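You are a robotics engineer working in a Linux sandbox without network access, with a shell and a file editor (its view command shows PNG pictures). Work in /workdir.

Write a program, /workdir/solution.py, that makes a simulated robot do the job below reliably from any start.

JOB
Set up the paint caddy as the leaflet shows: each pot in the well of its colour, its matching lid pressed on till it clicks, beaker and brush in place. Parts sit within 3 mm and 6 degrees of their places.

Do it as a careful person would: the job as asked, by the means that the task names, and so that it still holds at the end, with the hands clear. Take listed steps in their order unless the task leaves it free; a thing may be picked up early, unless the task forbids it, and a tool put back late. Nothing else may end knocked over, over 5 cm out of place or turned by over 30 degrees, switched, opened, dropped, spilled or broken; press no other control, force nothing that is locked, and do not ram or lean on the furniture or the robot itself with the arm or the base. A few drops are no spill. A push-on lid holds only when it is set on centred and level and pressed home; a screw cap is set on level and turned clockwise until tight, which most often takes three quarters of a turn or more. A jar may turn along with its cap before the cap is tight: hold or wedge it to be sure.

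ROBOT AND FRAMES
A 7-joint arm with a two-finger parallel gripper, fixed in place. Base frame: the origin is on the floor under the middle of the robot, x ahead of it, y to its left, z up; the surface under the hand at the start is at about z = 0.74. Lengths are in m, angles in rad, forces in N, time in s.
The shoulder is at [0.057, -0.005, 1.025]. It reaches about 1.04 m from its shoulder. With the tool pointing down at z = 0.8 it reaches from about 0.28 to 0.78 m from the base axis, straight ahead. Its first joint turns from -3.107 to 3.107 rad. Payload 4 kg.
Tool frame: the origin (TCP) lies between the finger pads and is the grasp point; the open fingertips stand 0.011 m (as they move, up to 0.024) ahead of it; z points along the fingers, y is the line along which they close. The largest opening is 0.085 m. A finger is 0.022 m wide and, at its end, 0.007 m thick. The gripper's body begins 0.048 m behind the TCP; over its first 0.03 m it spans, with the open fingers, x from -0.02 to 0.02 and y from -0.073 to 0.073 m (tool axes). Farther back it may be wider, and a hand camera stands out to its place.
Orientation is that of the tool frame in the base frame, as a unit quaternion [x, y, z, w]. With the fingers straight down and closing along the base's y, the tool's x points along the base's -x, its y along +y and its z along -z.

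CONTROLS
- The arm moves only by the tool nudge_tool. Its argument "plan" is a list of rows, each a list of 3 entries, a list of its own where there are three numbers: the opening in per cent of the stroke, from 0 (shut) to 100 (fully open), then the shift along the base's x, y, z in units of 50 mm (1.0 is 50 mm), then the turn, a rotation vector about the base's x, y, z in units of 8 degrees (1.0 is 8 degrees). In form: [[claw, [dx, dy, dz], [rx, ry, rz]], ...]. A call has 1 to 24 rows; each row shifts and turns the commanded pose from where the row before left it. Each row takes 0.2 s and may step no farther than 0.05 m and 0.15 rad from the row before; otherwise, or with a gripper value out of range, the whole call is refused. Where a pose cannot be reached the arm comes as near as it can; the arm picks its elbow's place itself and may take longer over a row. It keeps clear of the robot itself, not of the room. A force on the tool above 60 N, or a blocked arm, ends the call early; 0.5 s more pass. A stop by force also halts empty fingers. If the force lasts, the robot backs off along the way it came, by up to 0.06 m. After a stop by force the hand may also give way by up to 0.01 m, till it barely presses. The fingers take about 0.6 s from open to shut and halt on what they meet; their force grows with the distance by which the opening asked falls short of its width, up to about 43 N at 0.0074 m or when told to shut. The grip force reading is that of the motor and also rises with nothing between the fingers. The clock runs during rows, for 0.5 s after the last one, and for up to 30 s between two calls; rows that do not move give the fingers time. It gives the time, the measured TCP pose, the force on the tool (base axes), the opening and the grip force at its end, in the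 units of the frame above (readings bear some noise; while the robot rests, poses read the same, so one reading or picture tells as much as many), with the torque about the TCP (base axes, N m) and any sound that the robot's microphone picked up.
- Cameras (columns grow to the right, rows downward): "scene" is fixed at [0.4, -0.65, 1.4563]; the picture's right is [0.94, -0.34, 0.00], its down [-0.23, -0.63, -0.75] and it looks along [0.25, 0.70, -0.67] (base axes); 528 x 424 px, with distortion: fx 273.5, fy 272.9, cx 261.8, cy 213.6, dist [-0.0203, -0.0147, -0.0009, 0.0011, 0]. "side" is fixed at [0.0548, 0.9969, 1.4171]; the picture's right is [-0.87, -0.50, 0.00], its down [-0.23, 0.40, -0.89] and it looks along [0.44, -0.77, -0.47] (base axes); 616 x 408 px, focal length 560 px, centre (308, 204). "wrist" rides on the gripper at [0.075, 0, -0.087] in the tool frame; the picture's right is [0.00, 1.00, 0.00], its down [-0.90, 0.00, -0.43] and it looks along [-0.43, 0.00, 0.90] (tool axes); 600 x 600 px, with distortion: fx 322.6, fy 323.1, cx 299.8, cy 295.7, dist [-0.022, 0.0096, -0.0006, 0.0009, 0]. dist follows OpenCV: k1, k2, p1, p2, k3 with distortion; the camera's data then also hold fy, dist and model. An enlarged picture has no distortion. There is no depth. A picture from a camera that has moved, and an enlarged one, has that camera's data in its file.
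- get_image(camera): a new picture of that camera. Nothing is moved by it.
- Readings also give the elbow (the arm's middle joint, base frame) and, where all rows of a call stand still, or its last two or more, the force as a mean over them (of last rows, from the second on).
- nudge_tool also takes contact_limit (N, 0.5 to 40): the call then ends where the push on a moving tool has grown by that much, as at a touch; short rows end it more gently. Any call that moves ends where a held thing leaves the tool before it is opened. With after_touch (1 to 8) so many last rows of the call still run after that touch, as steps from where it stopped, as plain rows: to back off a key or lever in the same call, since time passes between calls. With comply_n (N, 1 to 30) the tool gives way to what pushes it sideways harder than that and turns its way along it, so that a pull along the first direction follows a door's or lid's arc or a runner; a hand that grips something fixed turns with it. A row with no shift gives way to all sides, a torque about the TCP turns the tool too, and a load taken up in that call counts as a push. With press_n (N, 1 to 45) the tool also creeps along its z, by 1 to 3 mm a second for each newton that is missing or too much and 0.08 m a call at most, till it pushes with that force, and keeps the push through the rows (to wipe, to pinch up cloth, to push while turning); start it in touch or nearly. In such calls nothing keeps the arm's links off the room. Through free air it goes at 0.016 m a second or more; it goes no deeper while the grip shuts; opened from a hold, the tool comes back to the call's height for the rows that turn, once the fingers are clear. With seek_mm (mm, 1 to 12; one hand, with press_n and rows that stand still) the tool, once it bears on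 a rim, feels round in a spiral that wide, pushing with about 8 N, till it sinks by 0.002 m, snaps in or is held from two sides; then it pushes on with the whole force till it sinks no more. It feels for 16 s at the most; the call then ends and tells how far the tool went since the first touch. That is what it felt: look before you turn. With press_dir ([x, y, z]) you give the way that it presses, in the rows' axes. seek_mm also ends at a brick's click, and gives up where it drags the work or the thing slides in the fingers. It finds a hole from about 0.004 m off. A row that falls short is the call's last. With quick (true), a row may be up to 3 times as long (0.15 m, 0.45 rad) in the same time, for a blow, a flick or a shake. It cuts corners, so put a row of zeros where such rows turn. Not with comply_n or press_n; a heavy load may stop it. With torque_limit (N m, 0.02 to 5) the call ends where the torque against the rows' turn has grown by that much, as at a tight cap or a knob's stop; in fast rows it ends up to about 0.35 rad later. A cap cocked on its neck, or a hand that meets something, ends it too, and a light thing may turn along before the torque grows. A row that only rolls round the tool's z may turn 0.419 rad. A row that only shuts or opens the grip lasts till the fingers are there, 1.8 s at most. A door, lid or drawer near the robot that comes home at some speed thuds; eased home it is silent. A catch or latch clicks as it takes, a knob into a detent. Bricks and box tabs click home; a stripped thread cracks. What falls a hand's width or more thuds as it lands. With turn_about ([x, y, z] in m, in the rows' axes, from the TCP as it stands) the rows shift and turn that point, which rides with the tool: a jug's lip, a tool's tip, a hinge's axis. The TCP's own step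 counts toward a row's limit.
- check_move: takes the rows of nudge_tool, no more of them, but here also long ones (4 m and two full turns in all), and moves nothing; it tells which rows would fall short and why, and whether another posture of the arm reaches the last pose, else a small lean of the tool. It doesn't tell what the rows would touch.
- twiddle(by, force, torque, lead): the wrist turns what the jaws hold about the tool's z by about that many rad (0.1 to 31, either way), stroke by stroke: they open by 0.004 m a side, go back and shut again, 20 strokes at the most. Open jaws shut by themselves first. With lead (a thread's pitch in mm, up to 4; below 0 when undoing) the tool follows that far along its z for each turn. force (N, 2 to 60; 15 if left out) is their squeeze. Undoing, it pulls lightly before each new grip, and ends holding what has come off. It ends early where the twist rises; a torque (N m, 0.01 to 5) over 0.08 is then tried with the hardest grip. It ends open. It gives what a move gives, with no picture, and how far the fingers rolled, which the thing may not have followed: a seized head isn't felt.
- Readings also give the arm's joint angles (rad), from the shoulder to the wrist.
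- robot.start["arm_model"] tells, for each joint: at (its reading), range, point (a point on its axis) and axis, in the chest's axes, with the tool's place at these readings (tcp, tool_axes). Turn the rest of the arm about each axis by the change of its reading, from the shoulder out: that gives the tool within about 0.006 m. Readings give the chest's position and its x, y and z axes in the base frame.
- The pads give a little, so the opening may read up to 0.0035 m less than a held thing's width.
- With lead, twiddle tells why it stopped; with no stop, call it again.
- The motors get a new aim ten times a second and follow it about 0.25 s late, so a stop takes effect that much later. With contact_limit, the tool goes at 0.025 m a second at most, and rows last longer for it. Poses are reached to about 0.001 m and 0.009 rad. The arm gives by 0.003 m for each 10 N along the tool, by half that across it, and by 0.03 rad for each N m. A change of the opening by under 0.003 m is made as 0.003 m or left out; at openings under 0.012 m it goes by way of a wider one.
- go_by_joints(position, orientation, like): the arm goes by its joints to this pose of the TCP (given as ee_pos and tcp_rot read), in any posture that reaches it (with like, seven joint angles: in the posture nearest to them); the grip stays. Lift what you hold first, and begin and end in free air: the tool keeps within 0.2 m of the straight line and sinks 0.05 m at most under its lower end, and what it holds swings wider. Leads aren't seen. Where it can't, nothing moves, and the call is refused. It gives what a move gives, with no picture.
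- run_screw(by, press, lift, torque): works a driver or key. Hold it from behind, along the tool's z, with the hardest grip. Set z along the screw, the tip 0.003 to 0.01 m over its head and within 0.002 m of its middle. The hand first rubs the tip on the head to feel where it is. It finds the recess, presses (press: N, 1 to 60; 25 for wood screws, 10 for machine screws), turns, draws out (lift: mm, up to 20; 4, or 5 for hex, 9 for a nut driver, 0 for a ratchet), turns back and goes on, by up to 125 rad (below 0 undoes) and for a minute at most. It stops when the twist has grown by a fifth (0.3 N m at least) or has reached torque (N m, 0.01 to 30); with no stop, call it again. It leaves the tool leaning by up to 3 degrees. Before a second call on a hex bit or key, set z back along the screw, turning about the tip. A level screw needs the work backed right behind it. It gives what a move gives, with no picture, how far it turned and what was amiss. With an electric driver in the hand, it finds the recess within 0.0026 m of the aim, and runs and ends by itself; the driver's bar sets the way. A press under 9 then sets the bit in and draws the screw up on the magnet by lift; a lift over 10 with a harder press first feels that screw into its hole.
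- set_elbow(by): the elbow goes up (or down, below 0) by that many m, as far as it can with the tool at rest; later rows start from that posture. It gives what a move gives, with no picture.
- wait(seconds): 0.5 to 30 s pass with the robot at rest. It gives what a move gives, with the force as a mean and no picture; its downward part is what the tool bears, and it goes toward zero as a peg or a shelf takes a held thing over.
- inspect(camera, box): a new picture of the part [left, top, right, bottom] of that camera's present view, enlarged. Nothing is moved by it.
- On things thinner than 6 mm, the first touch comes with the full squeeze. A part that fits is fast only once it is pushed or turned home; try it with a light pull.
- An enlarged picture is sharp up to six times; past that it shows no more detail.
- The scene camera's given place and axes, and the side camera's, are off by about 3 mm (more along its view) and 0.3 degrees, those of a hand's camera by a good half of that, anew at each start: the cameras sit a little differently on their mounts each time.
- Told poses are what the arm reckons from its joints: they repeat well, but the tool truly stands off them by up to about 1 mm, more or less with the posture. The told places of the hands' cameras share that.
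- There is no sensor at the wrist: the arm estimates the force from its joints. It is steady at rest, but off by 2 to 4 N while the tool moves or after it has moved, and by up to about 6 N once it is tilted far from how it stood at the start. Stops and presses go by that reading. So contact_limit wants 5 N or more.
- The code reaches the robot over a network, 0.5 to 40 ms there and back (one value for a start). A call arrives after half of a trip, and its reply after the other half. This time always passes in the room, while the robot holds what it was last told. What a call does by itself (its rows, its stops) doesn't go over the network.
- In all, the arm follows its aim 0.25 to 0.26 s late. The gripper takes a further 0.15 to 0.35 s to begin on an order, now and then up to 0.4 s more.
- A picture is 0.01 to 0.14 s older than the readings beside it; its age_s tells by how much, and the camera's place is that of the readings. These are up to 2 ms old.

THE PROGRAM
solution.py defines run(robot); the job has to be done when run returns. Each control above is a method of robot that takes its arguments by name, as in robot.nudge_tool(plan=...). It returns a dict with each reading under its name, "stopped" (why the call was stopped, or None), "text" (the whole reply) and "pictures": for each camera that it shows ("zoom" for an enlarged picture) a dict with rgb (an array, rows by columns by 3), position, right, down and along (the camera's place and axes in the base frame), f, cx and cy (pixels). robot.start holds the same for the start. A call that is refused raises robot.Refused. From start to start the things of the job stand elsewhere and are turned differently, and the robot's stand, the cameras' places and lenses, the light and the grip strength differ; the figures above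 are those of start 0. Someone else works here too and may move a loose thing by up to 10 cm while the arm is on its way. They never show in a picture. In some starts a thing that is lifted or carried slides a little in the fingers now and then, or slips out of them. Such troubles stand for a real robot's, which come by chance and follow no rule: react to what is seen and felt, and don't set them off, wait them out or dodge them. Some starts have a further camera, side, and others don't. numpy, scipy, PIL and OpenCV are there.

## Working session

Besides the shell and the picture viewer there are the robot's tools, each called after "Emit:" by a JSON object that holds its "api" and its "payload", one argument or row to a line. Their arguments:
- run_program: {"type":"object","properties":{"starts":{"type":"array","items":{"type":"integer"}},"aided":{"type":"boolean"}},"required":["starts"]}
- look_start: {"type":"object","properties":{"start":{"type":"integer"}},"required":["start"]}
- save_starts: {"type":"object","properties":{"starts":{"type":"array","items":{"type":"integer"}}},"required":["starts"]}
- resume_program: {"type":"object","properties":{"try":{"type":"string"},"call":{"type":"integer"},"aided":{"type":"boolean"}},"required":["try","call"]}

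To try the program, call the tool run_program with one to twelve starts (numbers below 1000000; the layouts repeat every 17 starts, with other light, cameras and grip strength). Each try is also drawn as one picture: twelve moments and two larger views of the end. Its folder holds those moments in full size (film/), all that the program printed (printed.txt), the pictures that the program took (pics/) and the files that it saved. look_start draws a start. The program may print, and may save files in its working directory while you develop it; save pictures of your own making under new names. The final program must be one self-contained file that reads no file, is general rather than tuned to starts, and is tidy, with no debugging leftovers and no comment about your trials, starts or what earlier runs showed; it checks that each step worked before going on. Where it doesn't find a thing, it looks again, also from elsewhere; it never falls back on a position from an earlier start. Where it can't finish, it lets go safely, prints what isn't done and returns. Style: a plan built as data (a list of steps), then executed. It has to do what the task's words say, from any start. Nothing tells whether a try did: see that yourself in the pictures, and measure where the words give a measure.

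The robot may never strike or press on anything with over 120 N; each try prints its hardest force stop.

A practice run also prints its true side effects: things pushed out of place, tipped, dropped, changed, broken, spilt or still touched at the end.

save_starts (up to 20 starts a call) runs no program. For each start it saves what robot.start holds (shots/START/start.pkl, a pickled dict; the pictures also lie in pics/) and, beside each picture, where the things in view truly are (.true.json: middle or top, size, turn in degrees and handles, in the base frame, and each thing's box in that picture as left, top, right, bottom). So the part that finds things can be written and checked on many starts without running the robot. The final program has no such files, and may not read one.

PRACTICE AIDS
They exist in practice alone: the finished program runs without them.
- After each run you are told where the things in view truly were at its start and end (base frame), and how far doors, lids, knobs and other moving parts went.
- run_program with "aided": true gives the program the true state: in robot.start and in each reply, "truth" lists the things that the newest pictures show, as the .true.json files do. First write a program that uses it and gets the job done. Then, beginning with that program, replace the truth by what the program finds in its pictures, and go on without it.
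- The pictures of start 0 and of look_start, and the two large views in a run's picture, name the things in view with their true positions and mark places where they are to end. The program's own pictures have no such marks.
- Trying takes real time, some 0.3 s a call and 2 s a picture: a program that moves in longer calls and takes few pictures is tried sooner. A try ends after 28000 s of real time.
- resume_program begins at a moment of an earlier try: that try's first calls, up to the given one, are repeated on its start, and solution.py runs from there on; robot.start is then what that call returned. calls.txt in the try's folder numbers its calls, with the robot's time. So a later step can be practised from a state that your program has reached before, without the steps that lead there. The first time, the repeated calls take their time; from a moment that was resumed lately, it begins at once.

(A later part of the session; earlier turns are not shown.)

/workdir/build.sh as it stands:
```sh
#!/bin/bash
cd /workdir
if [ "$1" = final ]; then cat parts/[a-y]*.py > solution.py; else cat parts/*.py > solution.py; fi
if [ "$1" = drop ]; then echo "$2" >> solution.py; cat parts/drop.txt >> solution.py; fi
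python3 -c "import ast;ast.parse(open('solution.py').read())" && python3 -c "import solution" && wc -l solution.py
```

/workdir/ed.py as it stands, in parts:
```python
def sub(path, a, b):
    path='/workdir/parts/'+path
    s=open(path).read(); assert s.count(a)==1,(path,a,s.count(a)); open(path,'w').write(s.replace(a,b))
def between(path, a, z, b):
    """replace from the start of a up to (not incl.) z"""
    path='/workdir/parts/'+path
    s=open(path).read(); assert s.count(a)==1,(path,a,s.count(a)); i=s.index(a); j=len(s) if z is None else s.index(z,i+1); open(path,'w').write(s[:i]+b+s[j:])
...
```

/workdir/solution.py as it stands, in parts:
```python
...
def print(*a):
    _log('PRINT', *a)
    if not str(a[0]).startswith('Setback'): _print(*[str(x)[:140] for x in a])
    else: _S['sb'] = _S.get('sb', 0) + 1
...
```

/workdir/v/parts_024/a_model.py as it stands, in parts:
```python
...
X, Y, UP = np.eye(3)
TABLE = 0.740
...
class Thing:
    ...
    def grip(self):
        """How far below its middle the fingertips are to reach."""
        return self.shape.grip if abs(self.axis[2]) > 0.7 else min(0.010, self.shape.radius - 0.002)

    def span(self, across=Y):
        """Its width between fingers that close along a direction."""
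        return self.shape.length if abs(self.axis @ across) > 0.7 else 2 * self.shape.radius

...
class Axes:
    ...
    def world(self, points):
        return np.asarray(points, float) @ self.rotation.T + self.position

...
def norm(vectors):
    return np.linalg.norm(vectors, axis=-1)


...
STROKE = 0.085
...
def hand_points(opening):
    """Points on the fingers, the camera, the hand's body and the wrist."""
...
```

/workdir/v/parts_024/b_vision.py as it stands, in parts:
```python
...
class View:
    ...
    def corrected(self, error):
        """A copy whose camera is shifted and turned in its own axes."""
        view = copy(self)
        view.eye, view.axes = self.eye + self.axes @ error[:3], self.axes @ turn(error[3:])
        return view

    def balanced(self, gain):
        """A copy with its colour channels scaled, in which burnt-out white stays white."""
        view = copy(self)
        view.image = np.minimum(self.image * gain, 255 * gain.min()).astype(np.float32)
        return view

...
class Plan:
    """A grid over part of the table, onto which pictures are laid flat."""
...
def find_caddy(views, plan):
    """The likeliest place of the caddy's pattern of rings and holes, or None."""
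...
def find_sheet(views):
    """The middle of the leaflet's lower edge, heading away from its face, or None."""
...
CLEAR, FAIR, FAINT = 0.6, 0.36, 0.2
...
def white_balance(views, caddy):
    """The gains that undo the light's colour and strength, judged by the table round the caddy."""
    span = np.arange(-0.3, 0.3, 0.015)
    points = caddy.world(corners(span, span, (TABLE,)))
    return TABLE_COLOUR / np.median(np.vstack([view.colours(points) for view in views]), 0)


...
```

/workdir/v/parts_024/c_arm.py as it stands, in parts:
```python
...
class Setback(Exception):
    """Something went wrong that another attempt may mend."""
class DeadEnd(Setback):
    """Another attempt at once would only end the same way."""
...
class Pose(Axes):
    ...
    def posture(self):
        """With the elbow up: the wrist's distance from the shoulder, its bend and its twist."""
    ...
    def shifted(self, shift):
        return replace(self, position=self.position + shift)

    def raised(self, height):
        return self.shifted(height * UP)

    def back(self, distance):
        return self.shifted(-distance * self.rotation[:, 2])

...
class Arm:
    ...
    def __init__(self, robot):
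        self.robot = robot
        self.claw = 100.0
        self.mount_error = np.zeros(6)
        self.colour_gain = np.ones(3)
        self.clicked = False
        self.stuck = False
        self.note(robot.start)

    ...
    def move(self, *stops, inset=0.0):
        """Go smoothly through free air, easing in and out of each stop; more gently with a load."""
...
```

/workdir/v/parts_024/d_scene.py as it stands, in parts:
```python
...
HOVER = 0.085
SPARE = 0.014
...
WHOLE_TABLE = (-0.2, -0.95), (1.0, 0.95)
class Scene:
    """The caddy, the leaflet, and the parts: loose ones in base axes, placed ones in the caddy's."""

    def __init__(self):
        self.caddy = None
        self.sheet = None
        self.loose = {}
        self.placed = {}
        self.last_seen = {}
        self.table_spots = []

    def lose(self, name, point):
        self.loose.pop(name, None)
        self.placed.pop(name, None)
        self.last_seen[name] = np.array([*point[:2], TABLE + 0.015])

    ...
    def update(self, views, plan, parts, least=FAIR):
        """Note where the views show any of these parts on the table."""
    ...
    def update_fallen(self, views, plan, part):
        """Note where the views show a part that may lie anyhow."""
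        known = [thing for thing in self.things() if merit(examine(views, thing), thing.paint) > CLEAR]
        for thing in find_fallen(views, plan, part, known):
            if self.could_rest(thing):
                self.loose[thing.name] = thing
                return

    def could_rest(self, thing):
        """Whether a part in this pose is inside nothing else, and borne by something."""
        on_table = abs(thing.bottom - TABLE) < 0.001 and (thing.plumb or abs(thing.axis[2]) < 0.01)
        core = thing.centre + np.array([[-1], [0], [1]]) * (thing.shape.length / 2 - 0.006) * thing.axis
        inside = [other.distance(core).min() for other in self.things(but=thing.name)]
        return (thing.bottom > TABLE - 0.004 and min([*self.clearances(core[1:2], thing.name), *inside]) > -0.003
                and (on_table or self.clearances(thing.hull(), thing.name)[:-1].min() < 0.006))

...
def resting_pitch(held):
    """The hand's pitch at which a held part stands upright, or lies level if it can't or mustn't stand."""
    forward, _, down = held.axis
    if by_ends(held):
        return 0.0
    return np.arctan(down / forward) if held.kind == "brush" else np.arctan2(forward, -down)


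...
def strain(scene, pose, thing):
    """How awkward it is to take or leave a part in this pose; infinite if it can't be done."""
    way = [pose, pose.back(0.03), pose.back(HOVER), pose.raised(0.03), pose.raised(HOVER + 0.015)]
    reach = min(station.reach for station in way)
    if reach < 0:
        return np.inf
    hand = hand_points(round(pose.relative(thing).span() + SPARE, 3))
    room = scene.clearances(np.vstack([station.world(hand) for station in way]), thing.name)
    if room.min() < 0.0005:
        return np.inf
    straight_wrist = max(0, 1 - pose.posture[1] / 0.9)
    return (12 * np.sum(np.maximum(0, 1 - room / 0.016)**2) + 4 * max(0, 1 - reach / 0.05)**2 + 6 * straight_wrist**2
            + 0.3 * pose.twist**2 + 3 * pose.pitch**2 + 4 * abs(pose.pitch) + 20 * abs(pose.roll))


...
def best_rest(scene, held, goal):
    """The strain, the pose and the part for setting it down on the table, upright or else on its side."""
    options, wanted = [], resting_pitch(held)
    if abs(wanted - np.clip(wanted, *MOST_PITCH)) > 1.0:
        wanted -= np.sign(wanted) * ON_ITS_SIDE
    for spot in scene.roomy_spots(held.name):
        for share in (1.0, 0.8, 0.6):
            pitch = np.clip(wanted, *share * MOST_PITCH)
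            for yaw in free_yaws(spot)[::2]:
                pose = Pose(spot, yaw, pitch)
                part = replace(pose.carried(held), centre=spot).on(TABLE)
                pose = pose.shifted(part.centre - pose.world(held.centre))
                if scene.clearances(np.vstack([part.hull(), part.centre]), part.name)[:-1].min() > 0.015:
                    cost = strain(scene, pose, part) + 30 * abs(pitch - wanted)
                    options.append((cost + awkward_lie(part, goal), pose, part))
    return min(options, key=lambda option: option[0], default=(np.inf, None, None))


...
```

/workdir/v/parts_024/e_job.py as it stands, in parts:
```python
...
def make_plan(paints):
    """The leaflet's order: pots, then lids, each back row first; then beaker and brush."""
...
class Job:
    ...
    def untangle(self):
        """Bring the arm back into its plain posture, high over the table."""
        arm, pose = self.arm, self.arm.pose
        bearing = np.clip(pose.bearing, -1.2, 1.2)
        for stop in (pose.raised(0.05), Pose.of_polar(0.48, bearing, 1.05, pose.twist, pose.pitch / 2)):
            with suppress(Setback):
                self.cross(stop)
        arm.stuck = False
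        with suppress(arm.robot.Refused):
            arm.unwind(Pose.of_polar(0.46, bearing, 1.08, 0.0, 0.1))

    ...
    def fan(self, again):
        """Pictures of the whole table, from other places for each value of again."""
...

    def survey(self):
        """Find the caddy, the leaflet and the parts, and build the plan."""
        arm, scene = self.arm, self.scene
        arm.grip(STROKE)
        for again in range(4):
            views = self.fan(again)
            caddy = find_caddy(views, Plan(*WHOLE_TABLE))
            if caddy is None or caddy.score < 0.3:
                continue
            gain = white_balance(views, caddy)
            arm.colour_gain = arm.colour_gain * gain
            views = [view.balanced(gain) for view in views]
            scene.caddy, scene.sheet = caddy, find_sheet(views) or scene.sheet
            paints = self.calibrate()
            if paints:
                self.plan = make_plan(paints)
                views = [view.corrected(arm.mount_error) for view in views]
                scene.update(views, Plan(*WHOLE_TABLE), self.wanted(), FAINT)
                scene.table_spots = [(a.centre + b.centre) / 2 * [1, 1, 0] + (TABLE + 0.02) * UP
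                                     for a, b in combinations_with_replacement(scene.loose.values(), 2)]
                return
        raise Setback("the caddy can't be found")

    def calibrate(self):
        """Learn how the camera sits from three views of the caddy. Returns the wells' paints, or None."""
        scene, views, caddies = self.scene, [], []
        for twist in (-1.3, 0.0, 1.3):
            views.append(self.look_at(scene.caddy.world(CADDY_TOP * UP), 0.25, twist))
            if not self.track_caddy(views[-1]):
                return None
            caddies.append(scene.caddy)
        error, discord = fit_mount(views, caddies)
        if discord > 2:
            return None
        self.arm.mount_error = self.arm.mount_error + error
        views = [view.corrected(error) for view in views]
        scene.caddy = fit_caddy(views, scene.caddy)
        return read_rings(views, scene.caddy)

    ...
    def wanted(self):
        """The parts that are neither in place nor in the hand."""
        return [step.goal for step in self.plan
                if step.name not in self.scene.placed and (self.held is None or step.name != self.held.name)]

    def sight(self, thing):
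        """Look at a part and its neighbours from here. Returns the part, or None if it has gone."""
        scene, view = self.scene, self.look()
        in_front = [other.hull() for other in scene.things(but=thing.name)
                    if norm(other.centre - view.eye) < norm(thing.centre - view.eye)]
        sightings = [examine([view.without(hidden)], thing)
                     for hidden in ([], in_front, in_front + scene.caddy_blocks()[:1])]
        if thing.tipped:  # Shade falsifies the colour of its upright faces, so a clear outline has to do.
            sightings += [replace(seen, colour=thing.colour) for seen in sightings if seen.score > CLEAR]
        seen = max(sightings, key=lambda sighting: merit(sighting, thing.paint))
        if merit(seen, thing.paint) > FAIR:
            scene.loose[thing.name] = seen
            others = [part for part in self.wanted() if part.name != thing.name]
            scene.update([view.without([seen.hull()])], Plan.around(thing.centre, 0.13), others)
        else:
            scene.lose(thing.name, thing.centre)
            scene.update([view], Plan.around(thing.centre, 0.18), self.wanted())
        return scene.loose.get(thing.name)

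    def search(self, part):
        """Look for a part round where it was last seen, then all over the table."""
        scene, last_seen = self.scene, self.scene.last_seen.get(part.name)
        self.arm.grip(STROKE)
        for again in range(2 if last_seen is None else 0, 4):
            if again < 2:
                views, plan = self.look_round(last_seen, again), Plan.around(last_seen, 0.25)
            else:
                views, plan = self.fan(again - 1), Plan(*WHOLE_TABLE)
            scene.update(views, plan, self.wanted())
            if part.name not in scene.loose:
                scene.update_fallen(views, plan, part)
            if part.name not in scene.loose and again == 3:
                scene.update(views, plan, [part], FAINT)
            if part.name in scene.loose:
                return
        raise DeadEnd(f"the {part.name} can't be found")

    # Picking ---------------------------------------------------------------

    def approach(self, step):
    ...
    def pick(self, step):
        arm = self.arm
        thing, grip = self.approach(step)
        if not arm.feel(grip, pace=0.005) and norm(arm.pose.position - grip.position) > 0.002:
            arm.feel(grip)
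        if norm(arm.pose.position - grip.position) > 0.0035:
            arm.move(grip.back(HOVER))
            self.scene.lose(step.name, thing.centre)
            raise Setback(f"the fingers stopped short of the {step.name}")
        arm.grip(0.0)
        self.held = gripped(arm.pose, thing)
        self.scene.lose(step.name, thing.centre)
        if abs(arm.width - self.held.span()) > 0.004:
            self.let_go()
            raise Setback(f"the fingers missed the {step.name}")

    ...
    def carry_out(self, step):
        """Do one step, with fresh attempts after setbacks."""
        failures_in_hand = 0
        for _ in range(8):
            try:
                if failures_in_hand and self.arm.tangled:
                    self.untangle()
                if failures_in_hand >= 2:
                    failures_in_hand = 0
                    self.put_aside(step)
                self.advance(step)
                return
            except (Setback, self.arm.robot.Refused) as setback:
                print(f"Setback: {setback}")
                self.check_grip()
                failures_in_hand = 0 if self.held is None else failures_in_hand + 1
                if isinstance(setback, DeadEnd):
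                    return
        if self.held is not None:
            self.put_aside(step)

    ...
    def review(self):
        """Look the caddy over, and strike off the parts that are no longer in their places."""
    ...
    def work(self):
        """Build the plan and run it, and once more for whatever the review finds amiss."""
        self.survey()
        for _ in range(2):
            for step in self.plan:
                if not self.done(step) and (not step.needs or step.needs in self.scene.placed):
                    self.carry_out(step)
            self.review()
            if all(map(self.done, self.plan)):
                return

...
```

```bash
cd /workdir; export OMP_NUM_THREADS=1; cat > e1.py <<'EOF'
from ed import *
sub(D,'''    """The caddy, the leaflet, and the parts: loose ones in base axes, placed ones in the caddy's."""
''','''    """The caddy, the leaflet, and the parts: loose ones in base axes, placed ones in the caddy's.

    doubts: sightings that a closer look didn't bear out. snags: grips that the hand couldn't get to.
    """
''')
sub(D,'''        self.table_spots = []
''','''        self.table_spots = []
        self.doubts = []
        self.snags = []
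''')
sub(D,'''            if self.could_rest(thing):
''','''            doubted = any(norm(thing.centre - doubt.centre) < 0.008 and thing.axis @ doubt.axis > 0.7
                          for doubt in self.doubts)
            if self.could_rest(thing) and not doubted:
''')
sub(D,'''    straight_wrist = max(0, 1 - pose.posture[1] / 0.9)
''','''    straight_wrist = max(0, 1 - pose.posture[1] / 0.9)
    snags = sum(norm(shift) < 0.01 and norm(spin) < 0.2 for shift, spin in map(pose.step_to, scene.snags))
''')
sub(D,'''4 * abs(pose.pitch) + 20 * abs(pose.roll))''','''4 * abs(pose.pitch) + 20 * abs(pose.roll) + 15 * snags)''')
sub(E,'''        else:
            scene.lose(thing.name, thing.centre)
            scene.update([view]''','''        else:
            scene.lose(thing.name, thing.centre)
            scene.doubts.append(thing)
            scene.update([view]''')
sub(E,'''            arm.move(grip.back(HOVER))
            self.scene.lose(step.name, thing.centre)
''','''            arm.move(grip.back(HOVER))
            self.scene.snags.append(grip)
''')
sub(E,'''            if part.name in scene.loose:
                return
        raise DeadEnd''','''            if part.name in scene.loose:
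                return
        if scene.doubts:
            scene.doubts.clear()
            raise Setback(f"the {part.name} may be where it seemed to be after all")
        raise DeadEnd''')
sub(E,'''        failures_in_hand = 0
        for _ in range(8):''','''        failures_in_hand, self.scene.doubts, self.scene.snags = 0, [], []
        for _ in range(10):''')
sub(D,'''                pose = pose.shifted(part.centre - pose.world(held.centre))
''','''                pose = pose.shifted(part.centre - pose.world(held.centre))
                pose = pose.raised(np.clip(TABLE + 0.001 - pose.world(hand)[:, 2].min(), 0, 0.006))
''')
sub(D,'''    options, wanted = [], resting_pitch(held)
''','''    options, wanted, hand = [], resting_pitch(held), hand_points(round(held.span() + SPARE, 3))
''')
EOF
PYTHONPATH=. python3 e1.py; ./build.sh; grep -n "def approach" -A28 parts/e_job.py | head -5
```

```text
1993 solution.py
220:    def approach(self, step):
221-        """Bring the open fingers just over a part. Returns the part and the pose that grips it."""
222-        arm, scene = self.arm, self.scene
223-        for _ in range(4):
224-            if step.name not in scene.loose:
```

```bash
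cd /workdir; ./build.sh final; python3 - <<'EOF'
import ast,re,collections
src=open('solution.py').read(); t=ast.parse(src)
names=collections.Counter(re.findall(r'[A-Za-z_]\w*',src))
defs=[]
for n in ast.walk(t):
    if isinstance(n,(ast.FunctionDef,ast.ClassDef)): defs.append(n.name)
    elif isinstance(n,ast.Name) and isinstance(n.ctx,ast.Store): defs.append(n.id)
    elif isinstance(n,ast.alias): defs.append(n.asname or n.name)
    elif isinstance(n,ast.Attribute) and isinstance(n.ctx,ast.Store): defs.append(n.attr)
print('once:',sorted({d for d in defs if names[d]<2}))
for f in ast.walk(t):
    if isinstance(f,ast.FunctionDef):
        st={n.id for n in ast.walk(f) if isinstance(n,ast.Name) and isinstance(n.ctx,ast.Store)}|{a.arg for a in f.args.args}
        ld={n.id for n in ast.walk(f) if isinstance(n,ast.Name) and isinstance(n.ctx,ast.Load)}
        u=st-ld-{'_','self'}
        if u: print(f.name,u)
print(max(map(len,src.split('\n'))), [l for l in src.split('\n') if '#' in l and not l.startswith('# ---')])
print(re.findall(r'open\(|pickle|truth|import \w+|print\(.*',src))
EOF
sed -n '/^class Job/,$p' parts/e_job.py | sed -n '/def sight/,/def let_go/p'
```

```text
1900 solution.py
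once: []
117 ['# The parts', "# The hand's shape, in the tool frame", '# Pictures and edge fitting', '# Finding things in plan views', '# Colours, and telling the parts apart', 'ENDS = {  # the closed end along the axis, radii to look between, its most unevenness, how squarely it must face', 'COLOURS = {  # hue in degrees, strength, paleness; spreads of strength, across the hue and of paleness', '# Finding a part that has fallen, however it lies', '# The arm', '# What is known of the table, and poses that fit in with it', '# The job', '    # Getting about ---------------------------------------------------------', '    # Finding things --------------------------------------------------------', '        if thing.tipped:  # Shade falsifies the colour of its upright faces, so a clear outline has to do.', '    # Picking ---------------------------------------------------------------', '    # Placing ---------------------------------------------------------------', '    # Steps -----------------------------------------------------------------', '        except Exception as error:  # Whatever ends the work, the hand must still let go and the rest be told.']
['import suppress', 'import copy', 'import dataclass', 'import cached_property', 'import combinations_with_replacement', 'import cv2', 'import numpy', 'import least_squares', 'import Rotation', 'print(f"Setback: {setback}")', 'print(f"Stopped: {error}")', 'print("Not done: " + ", ".join(undone) if undone else "The caddy is set up.")']
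    def sight(self, thing):
        """Look at a part and its neighbours from here. Returns the part, or None if it has gone."""
        scene, view = self.scene, self.look()
        in_front = [other.hull() for other in scene.things(but=thing.name)
                    if norm(other.centre - view.eye) < norm(thing.centre - view.eye)]
        sightings = [examine([view.without(hidden)], thing)
                     for hidden in ([], in_front, in_front + scene.caddy_blocks()[:1])]
        if thing.tipped:  # Shade falsifies the colour of its upright faces, so a clear outline has to do.
            sightings += [replace(seen, colour=thing.colour) for seen in sightings if seen.score > CLEAR]
        seen = max(sightings, key=lambda sighting: merit(sighting, thing.paint))
        if merit(seen, thing.paint) > FAIR:
            scene.loose[thing.name] = seen
            others = [part for part in self.wanted() if part.name != thing.name]
            scene.update([view.without([seen.hull()])], Plan.around(thing.centre, 0.13), others)
        else:
            scene.lose(thing.name, thing.centre)
            scene.doubts.append(thing)
            scene.update([view], Plan.around(thing.centre, 0.18), self.wanted())
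        return scene.loose.get(thing.name)

    def search(self, part):
        """Look for a part round where it was last seen, then all over the table."""
        scene, last_seen = self.scene, self.scene.last_seen.get(part.name)
        self.arm.grip(STROKE)
        for again in range(2 if last_seen is None else 0, 4):
            if again < 2:
                views, plan = self.look_round(last_seen, again), Plan.around(last_seen, 0.25)
            else:
                views, plan = self.fan(again - 1), Plan(*WHOLE_TABLE)
            scene.update(views, plan, self.wanted())
            if part.name not in scene.loose:
                scene.update_fallen(views, plan, part)
            if part.name not in scene.loose and again == 3:
                scene.update(views, plan, [part], FAINT)
            if part.name in scene.loose:
                return
        if scene.doubts:
            scene.doubts.clear()
            raise Setback(f"the {part.name} may be where it seemed to be after all")
        raise DeadEnd(f"the {part.name} can't be found")

    # Picking ---------------------------------------------------------------

    def approach(self, step):
        """Bring the open fingers just over a part. Returns the part and the pose that grips it."""
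        arm, scene = self.arm, self.scene
        for _ in range(4):
            if step.name not in scene.loose:
                break
            thing = scene.loose[step.name]
            grip = best_grip(scene, thing, scene.caddy.carried(step.goal))
            planned = strain(scene, grip, thing)
            span = grip.relative(thing).span()
            arm.claw = 100 * (span + SPARE) / STROKE
            self.travel(grip.back(HOVER))
            for looks in range(4):
                seen = self.sight(thing)
                if seen is None or norm(seen.centre - thing.centre) > 0.012 or seen.axis @ thing.axis < 0.98:
                    break
                steady = looks > 0 and norm(seen.centre - thing.centre) < 0.003
                swivel = 0.0 if thing.plumb else wrap(heading(seen.axis) - heading(thing.axis))
                thing, grip = seen, grip_pose(seen, grip.yaw + swivel, grip.pitch, grip.roll)
                if strain(scene, grip, thing) > planned + 4:
                    break
                if steady:
                    return thing, grip
                depth = fingertip(span) - grip.local(thing.hull())[:, 2].min()
                arm.move(grip.back(min(depth + 0.014, 0.055)))
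        raise Setback(f"the {step.name} isn't where it was seen")

    def pick(self, step):
        arm = self.arm
        thing, grip = self.approach(step)
        if not arm.feel(grip, pace=0.005) and norm(arm.pose.position - grip.position) > 0.002:
            arm.feel(grip)
        if norm(arm.pose.position - grip.position) > 0.0035:
            arm.move(grip.back(HOVER))
            self.scene.snags.append(grip)
            raise Setback(f"the fingers stopped short of the {step.name}")
        arm.grip(0.0)
        self.held = gripped(arm.pose, thing)
        self.scene.lose(step.name, thing.centre)
        if abs(arm.width - self.held.span()) > 0.004:
            self.let_go()
            raise Setback(f"the fingers missed the {step.name}")

    def let_go(self):
```

```bash
cd /workdir; export OMP_NUM_THREADS=1; cat > e1.py <<'EOF'
from ed import *
between(E,'    def survey(self):','    def calibrate(self):','''    def survey(self):
        """Look the table over till the plan can be built."""
        self.arm.grip(STROKE)
        for again in range(4):
            with suppress(*self.arm.setbacks):
                self.take_stock(self.fan(again))
            if self.plan:
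                return
        raise DeadEnd("the caddy can't be found")

    def take_stock(self, views):
        """Find the caddy, the leaflet and the parts in pictures of the whole table, and build the plan."""
        arm, scene = self.arm, self.scene
        caddy = find_caddy(views, Plan(*WHOLE_TABLE))
        if caddy is None or caddy.score < 0.3:
            return
        gain = white_balance(views, caddy)
        arm.colour_gain = arm.colour_gain * gain
        views = [view.balanced(gain) for view in views]
        scene.caddy, scene.sheet = caddy, find_sheet(views) or scene.sheet
        paints = self.calibrate()
        if paints:
            self.plan = make_plan(paints)
            scene.update([view.corrected(arm.mount_error) for view in views], Plan(*WHOLE_TABLE), self.wanted(), FAINT)
            scene.table_spots = [(a.centre + b.centre) / 2 * [1, 1, 0] + (TABLE + 0.02) * UP
                                 for a, b in combinations_with_replacement(scene.loose.values(), 2)]

''')
sub(C,'''        self.robot = robot
''','''        self.robot = robot
        self.setbacks = Setback, robot.Refused
''')
sub(E,'except (Setback, self.arm.robot.Refused) as setback:','except self.arm.setbacks as setback:')
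sub(E,'with suppress(arm.robot.Refused):','with suppress(*arm.setbacks):')
sub(E,'''            self.review()
''','''            with suppress(*self.arm.setbacks):
                self.review()
''')
sub(E,'''            raise Setback(f"the {part.name} may be where it seemed to be after all")''','''            raise Setback(f"the {part.name} is found nowhere else, so its doubted places get another look")''')
EOF
PYTHONPATH=. python3 e1.py; ./build.sh; awk 'length>120{print FILENAME": "FNR}' parts/[a-e]*.py; sed -n '/def carry_out/,$p' parts/e_job.py
```

```text
1999 solution.py
    def carry_out(self, step):
        """Do one step, with fresh attempts after setbacks."""
        failures_in_hand, self.scene.doubts, self.scene.snags = 0, [], []
        for _ in range(10):
            try:
                if failures_in_hand and self.arm.tangled:
                    self.untangle()
                if failures_in_hand >= 2:
                    failures_in_hand = 0
                    self.put_aside(step)
                self.advance(step)
                return
            except self.arm.setbacks as setback:
                print(f"Setback: {setback}")
                self.check_grip()
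                failures_in_hand = 0 if self.held is None else failures_in_hand + 1
                if isinstance(setback, DeadEnd):
                    return
        if self.held is not None:
            self.put_aside(step)

    def check_grip(self):
        """Feel whether the held part is still there; if not, it will lie somewhere under the hand."""
        if self.held is not None:
            self.arm.wait(3)
            if self.arm.width < self.held.span() / 2:
                self.scene.lose(self.held.name, self.arm.pose.position)
                self.held = None

    def review(self):
        """Look the caddy over, and strike off the parts that are no longer in their places."""
        scene = self.scene
        self.arm.grip(STROKE)
        self.seek_caddy()
        views = [self.look_at(scene.caddy.world(CADDY_TOP * UP), 0.25, twist) for twist in (-1.0, 1.0)]
        covered = {step.needs for step in self.plan if step.name in scene.placed}
        for step in self.plan:
            if step.name in scene.placed and step.name not in covered and not self.check(step, *views):
                self.is_home(step)

    def work(self):
        """Build the plan and run it, and once more for whatever the review finds amiss."""
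        self.survey()
        for _ in range(2):
            for step in self.plan:
                if not self.done(step) and (not step.needs or step.needs in self.scene.placed):
                    self.carry_out(step)
            with suppress(*self.arm.setbacks):
                self.review()
            if all(map(self.done, self.plan)):
                return

    def stand_clear(self):
        """Set down anything that is still held, and lift the hand away."""
        arm = self.arm
        if self.held is not None:
            arm.feel(arm.pose.raised(TABLE - arm.pose.carried(self.held).bottom), limit=7.0)
            self.let_go()
        arm.move(arm.pose.at_height(max(1.0, arm.pose.position[2])))


def run(robot):
    job = Job(robot)
    for stage in (job.work, job.stand_clear):
        try:
            stage()
        except Exception as error:  # Whatever ends the work, the hand must still let go and the rest be told.
            print(f"Stopped: {error}")
    undone = [step.name for step in job.plan if not job.done(step)] if job.plan else ["the whole job"]
    print("Not done: " + ", ".join(undone) if undone else "The caddy is set up.")
```

```bash
cd /workdir; cp -r parts v/parts_025; ./build.sh final
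```

```text
1906 solution.py
```

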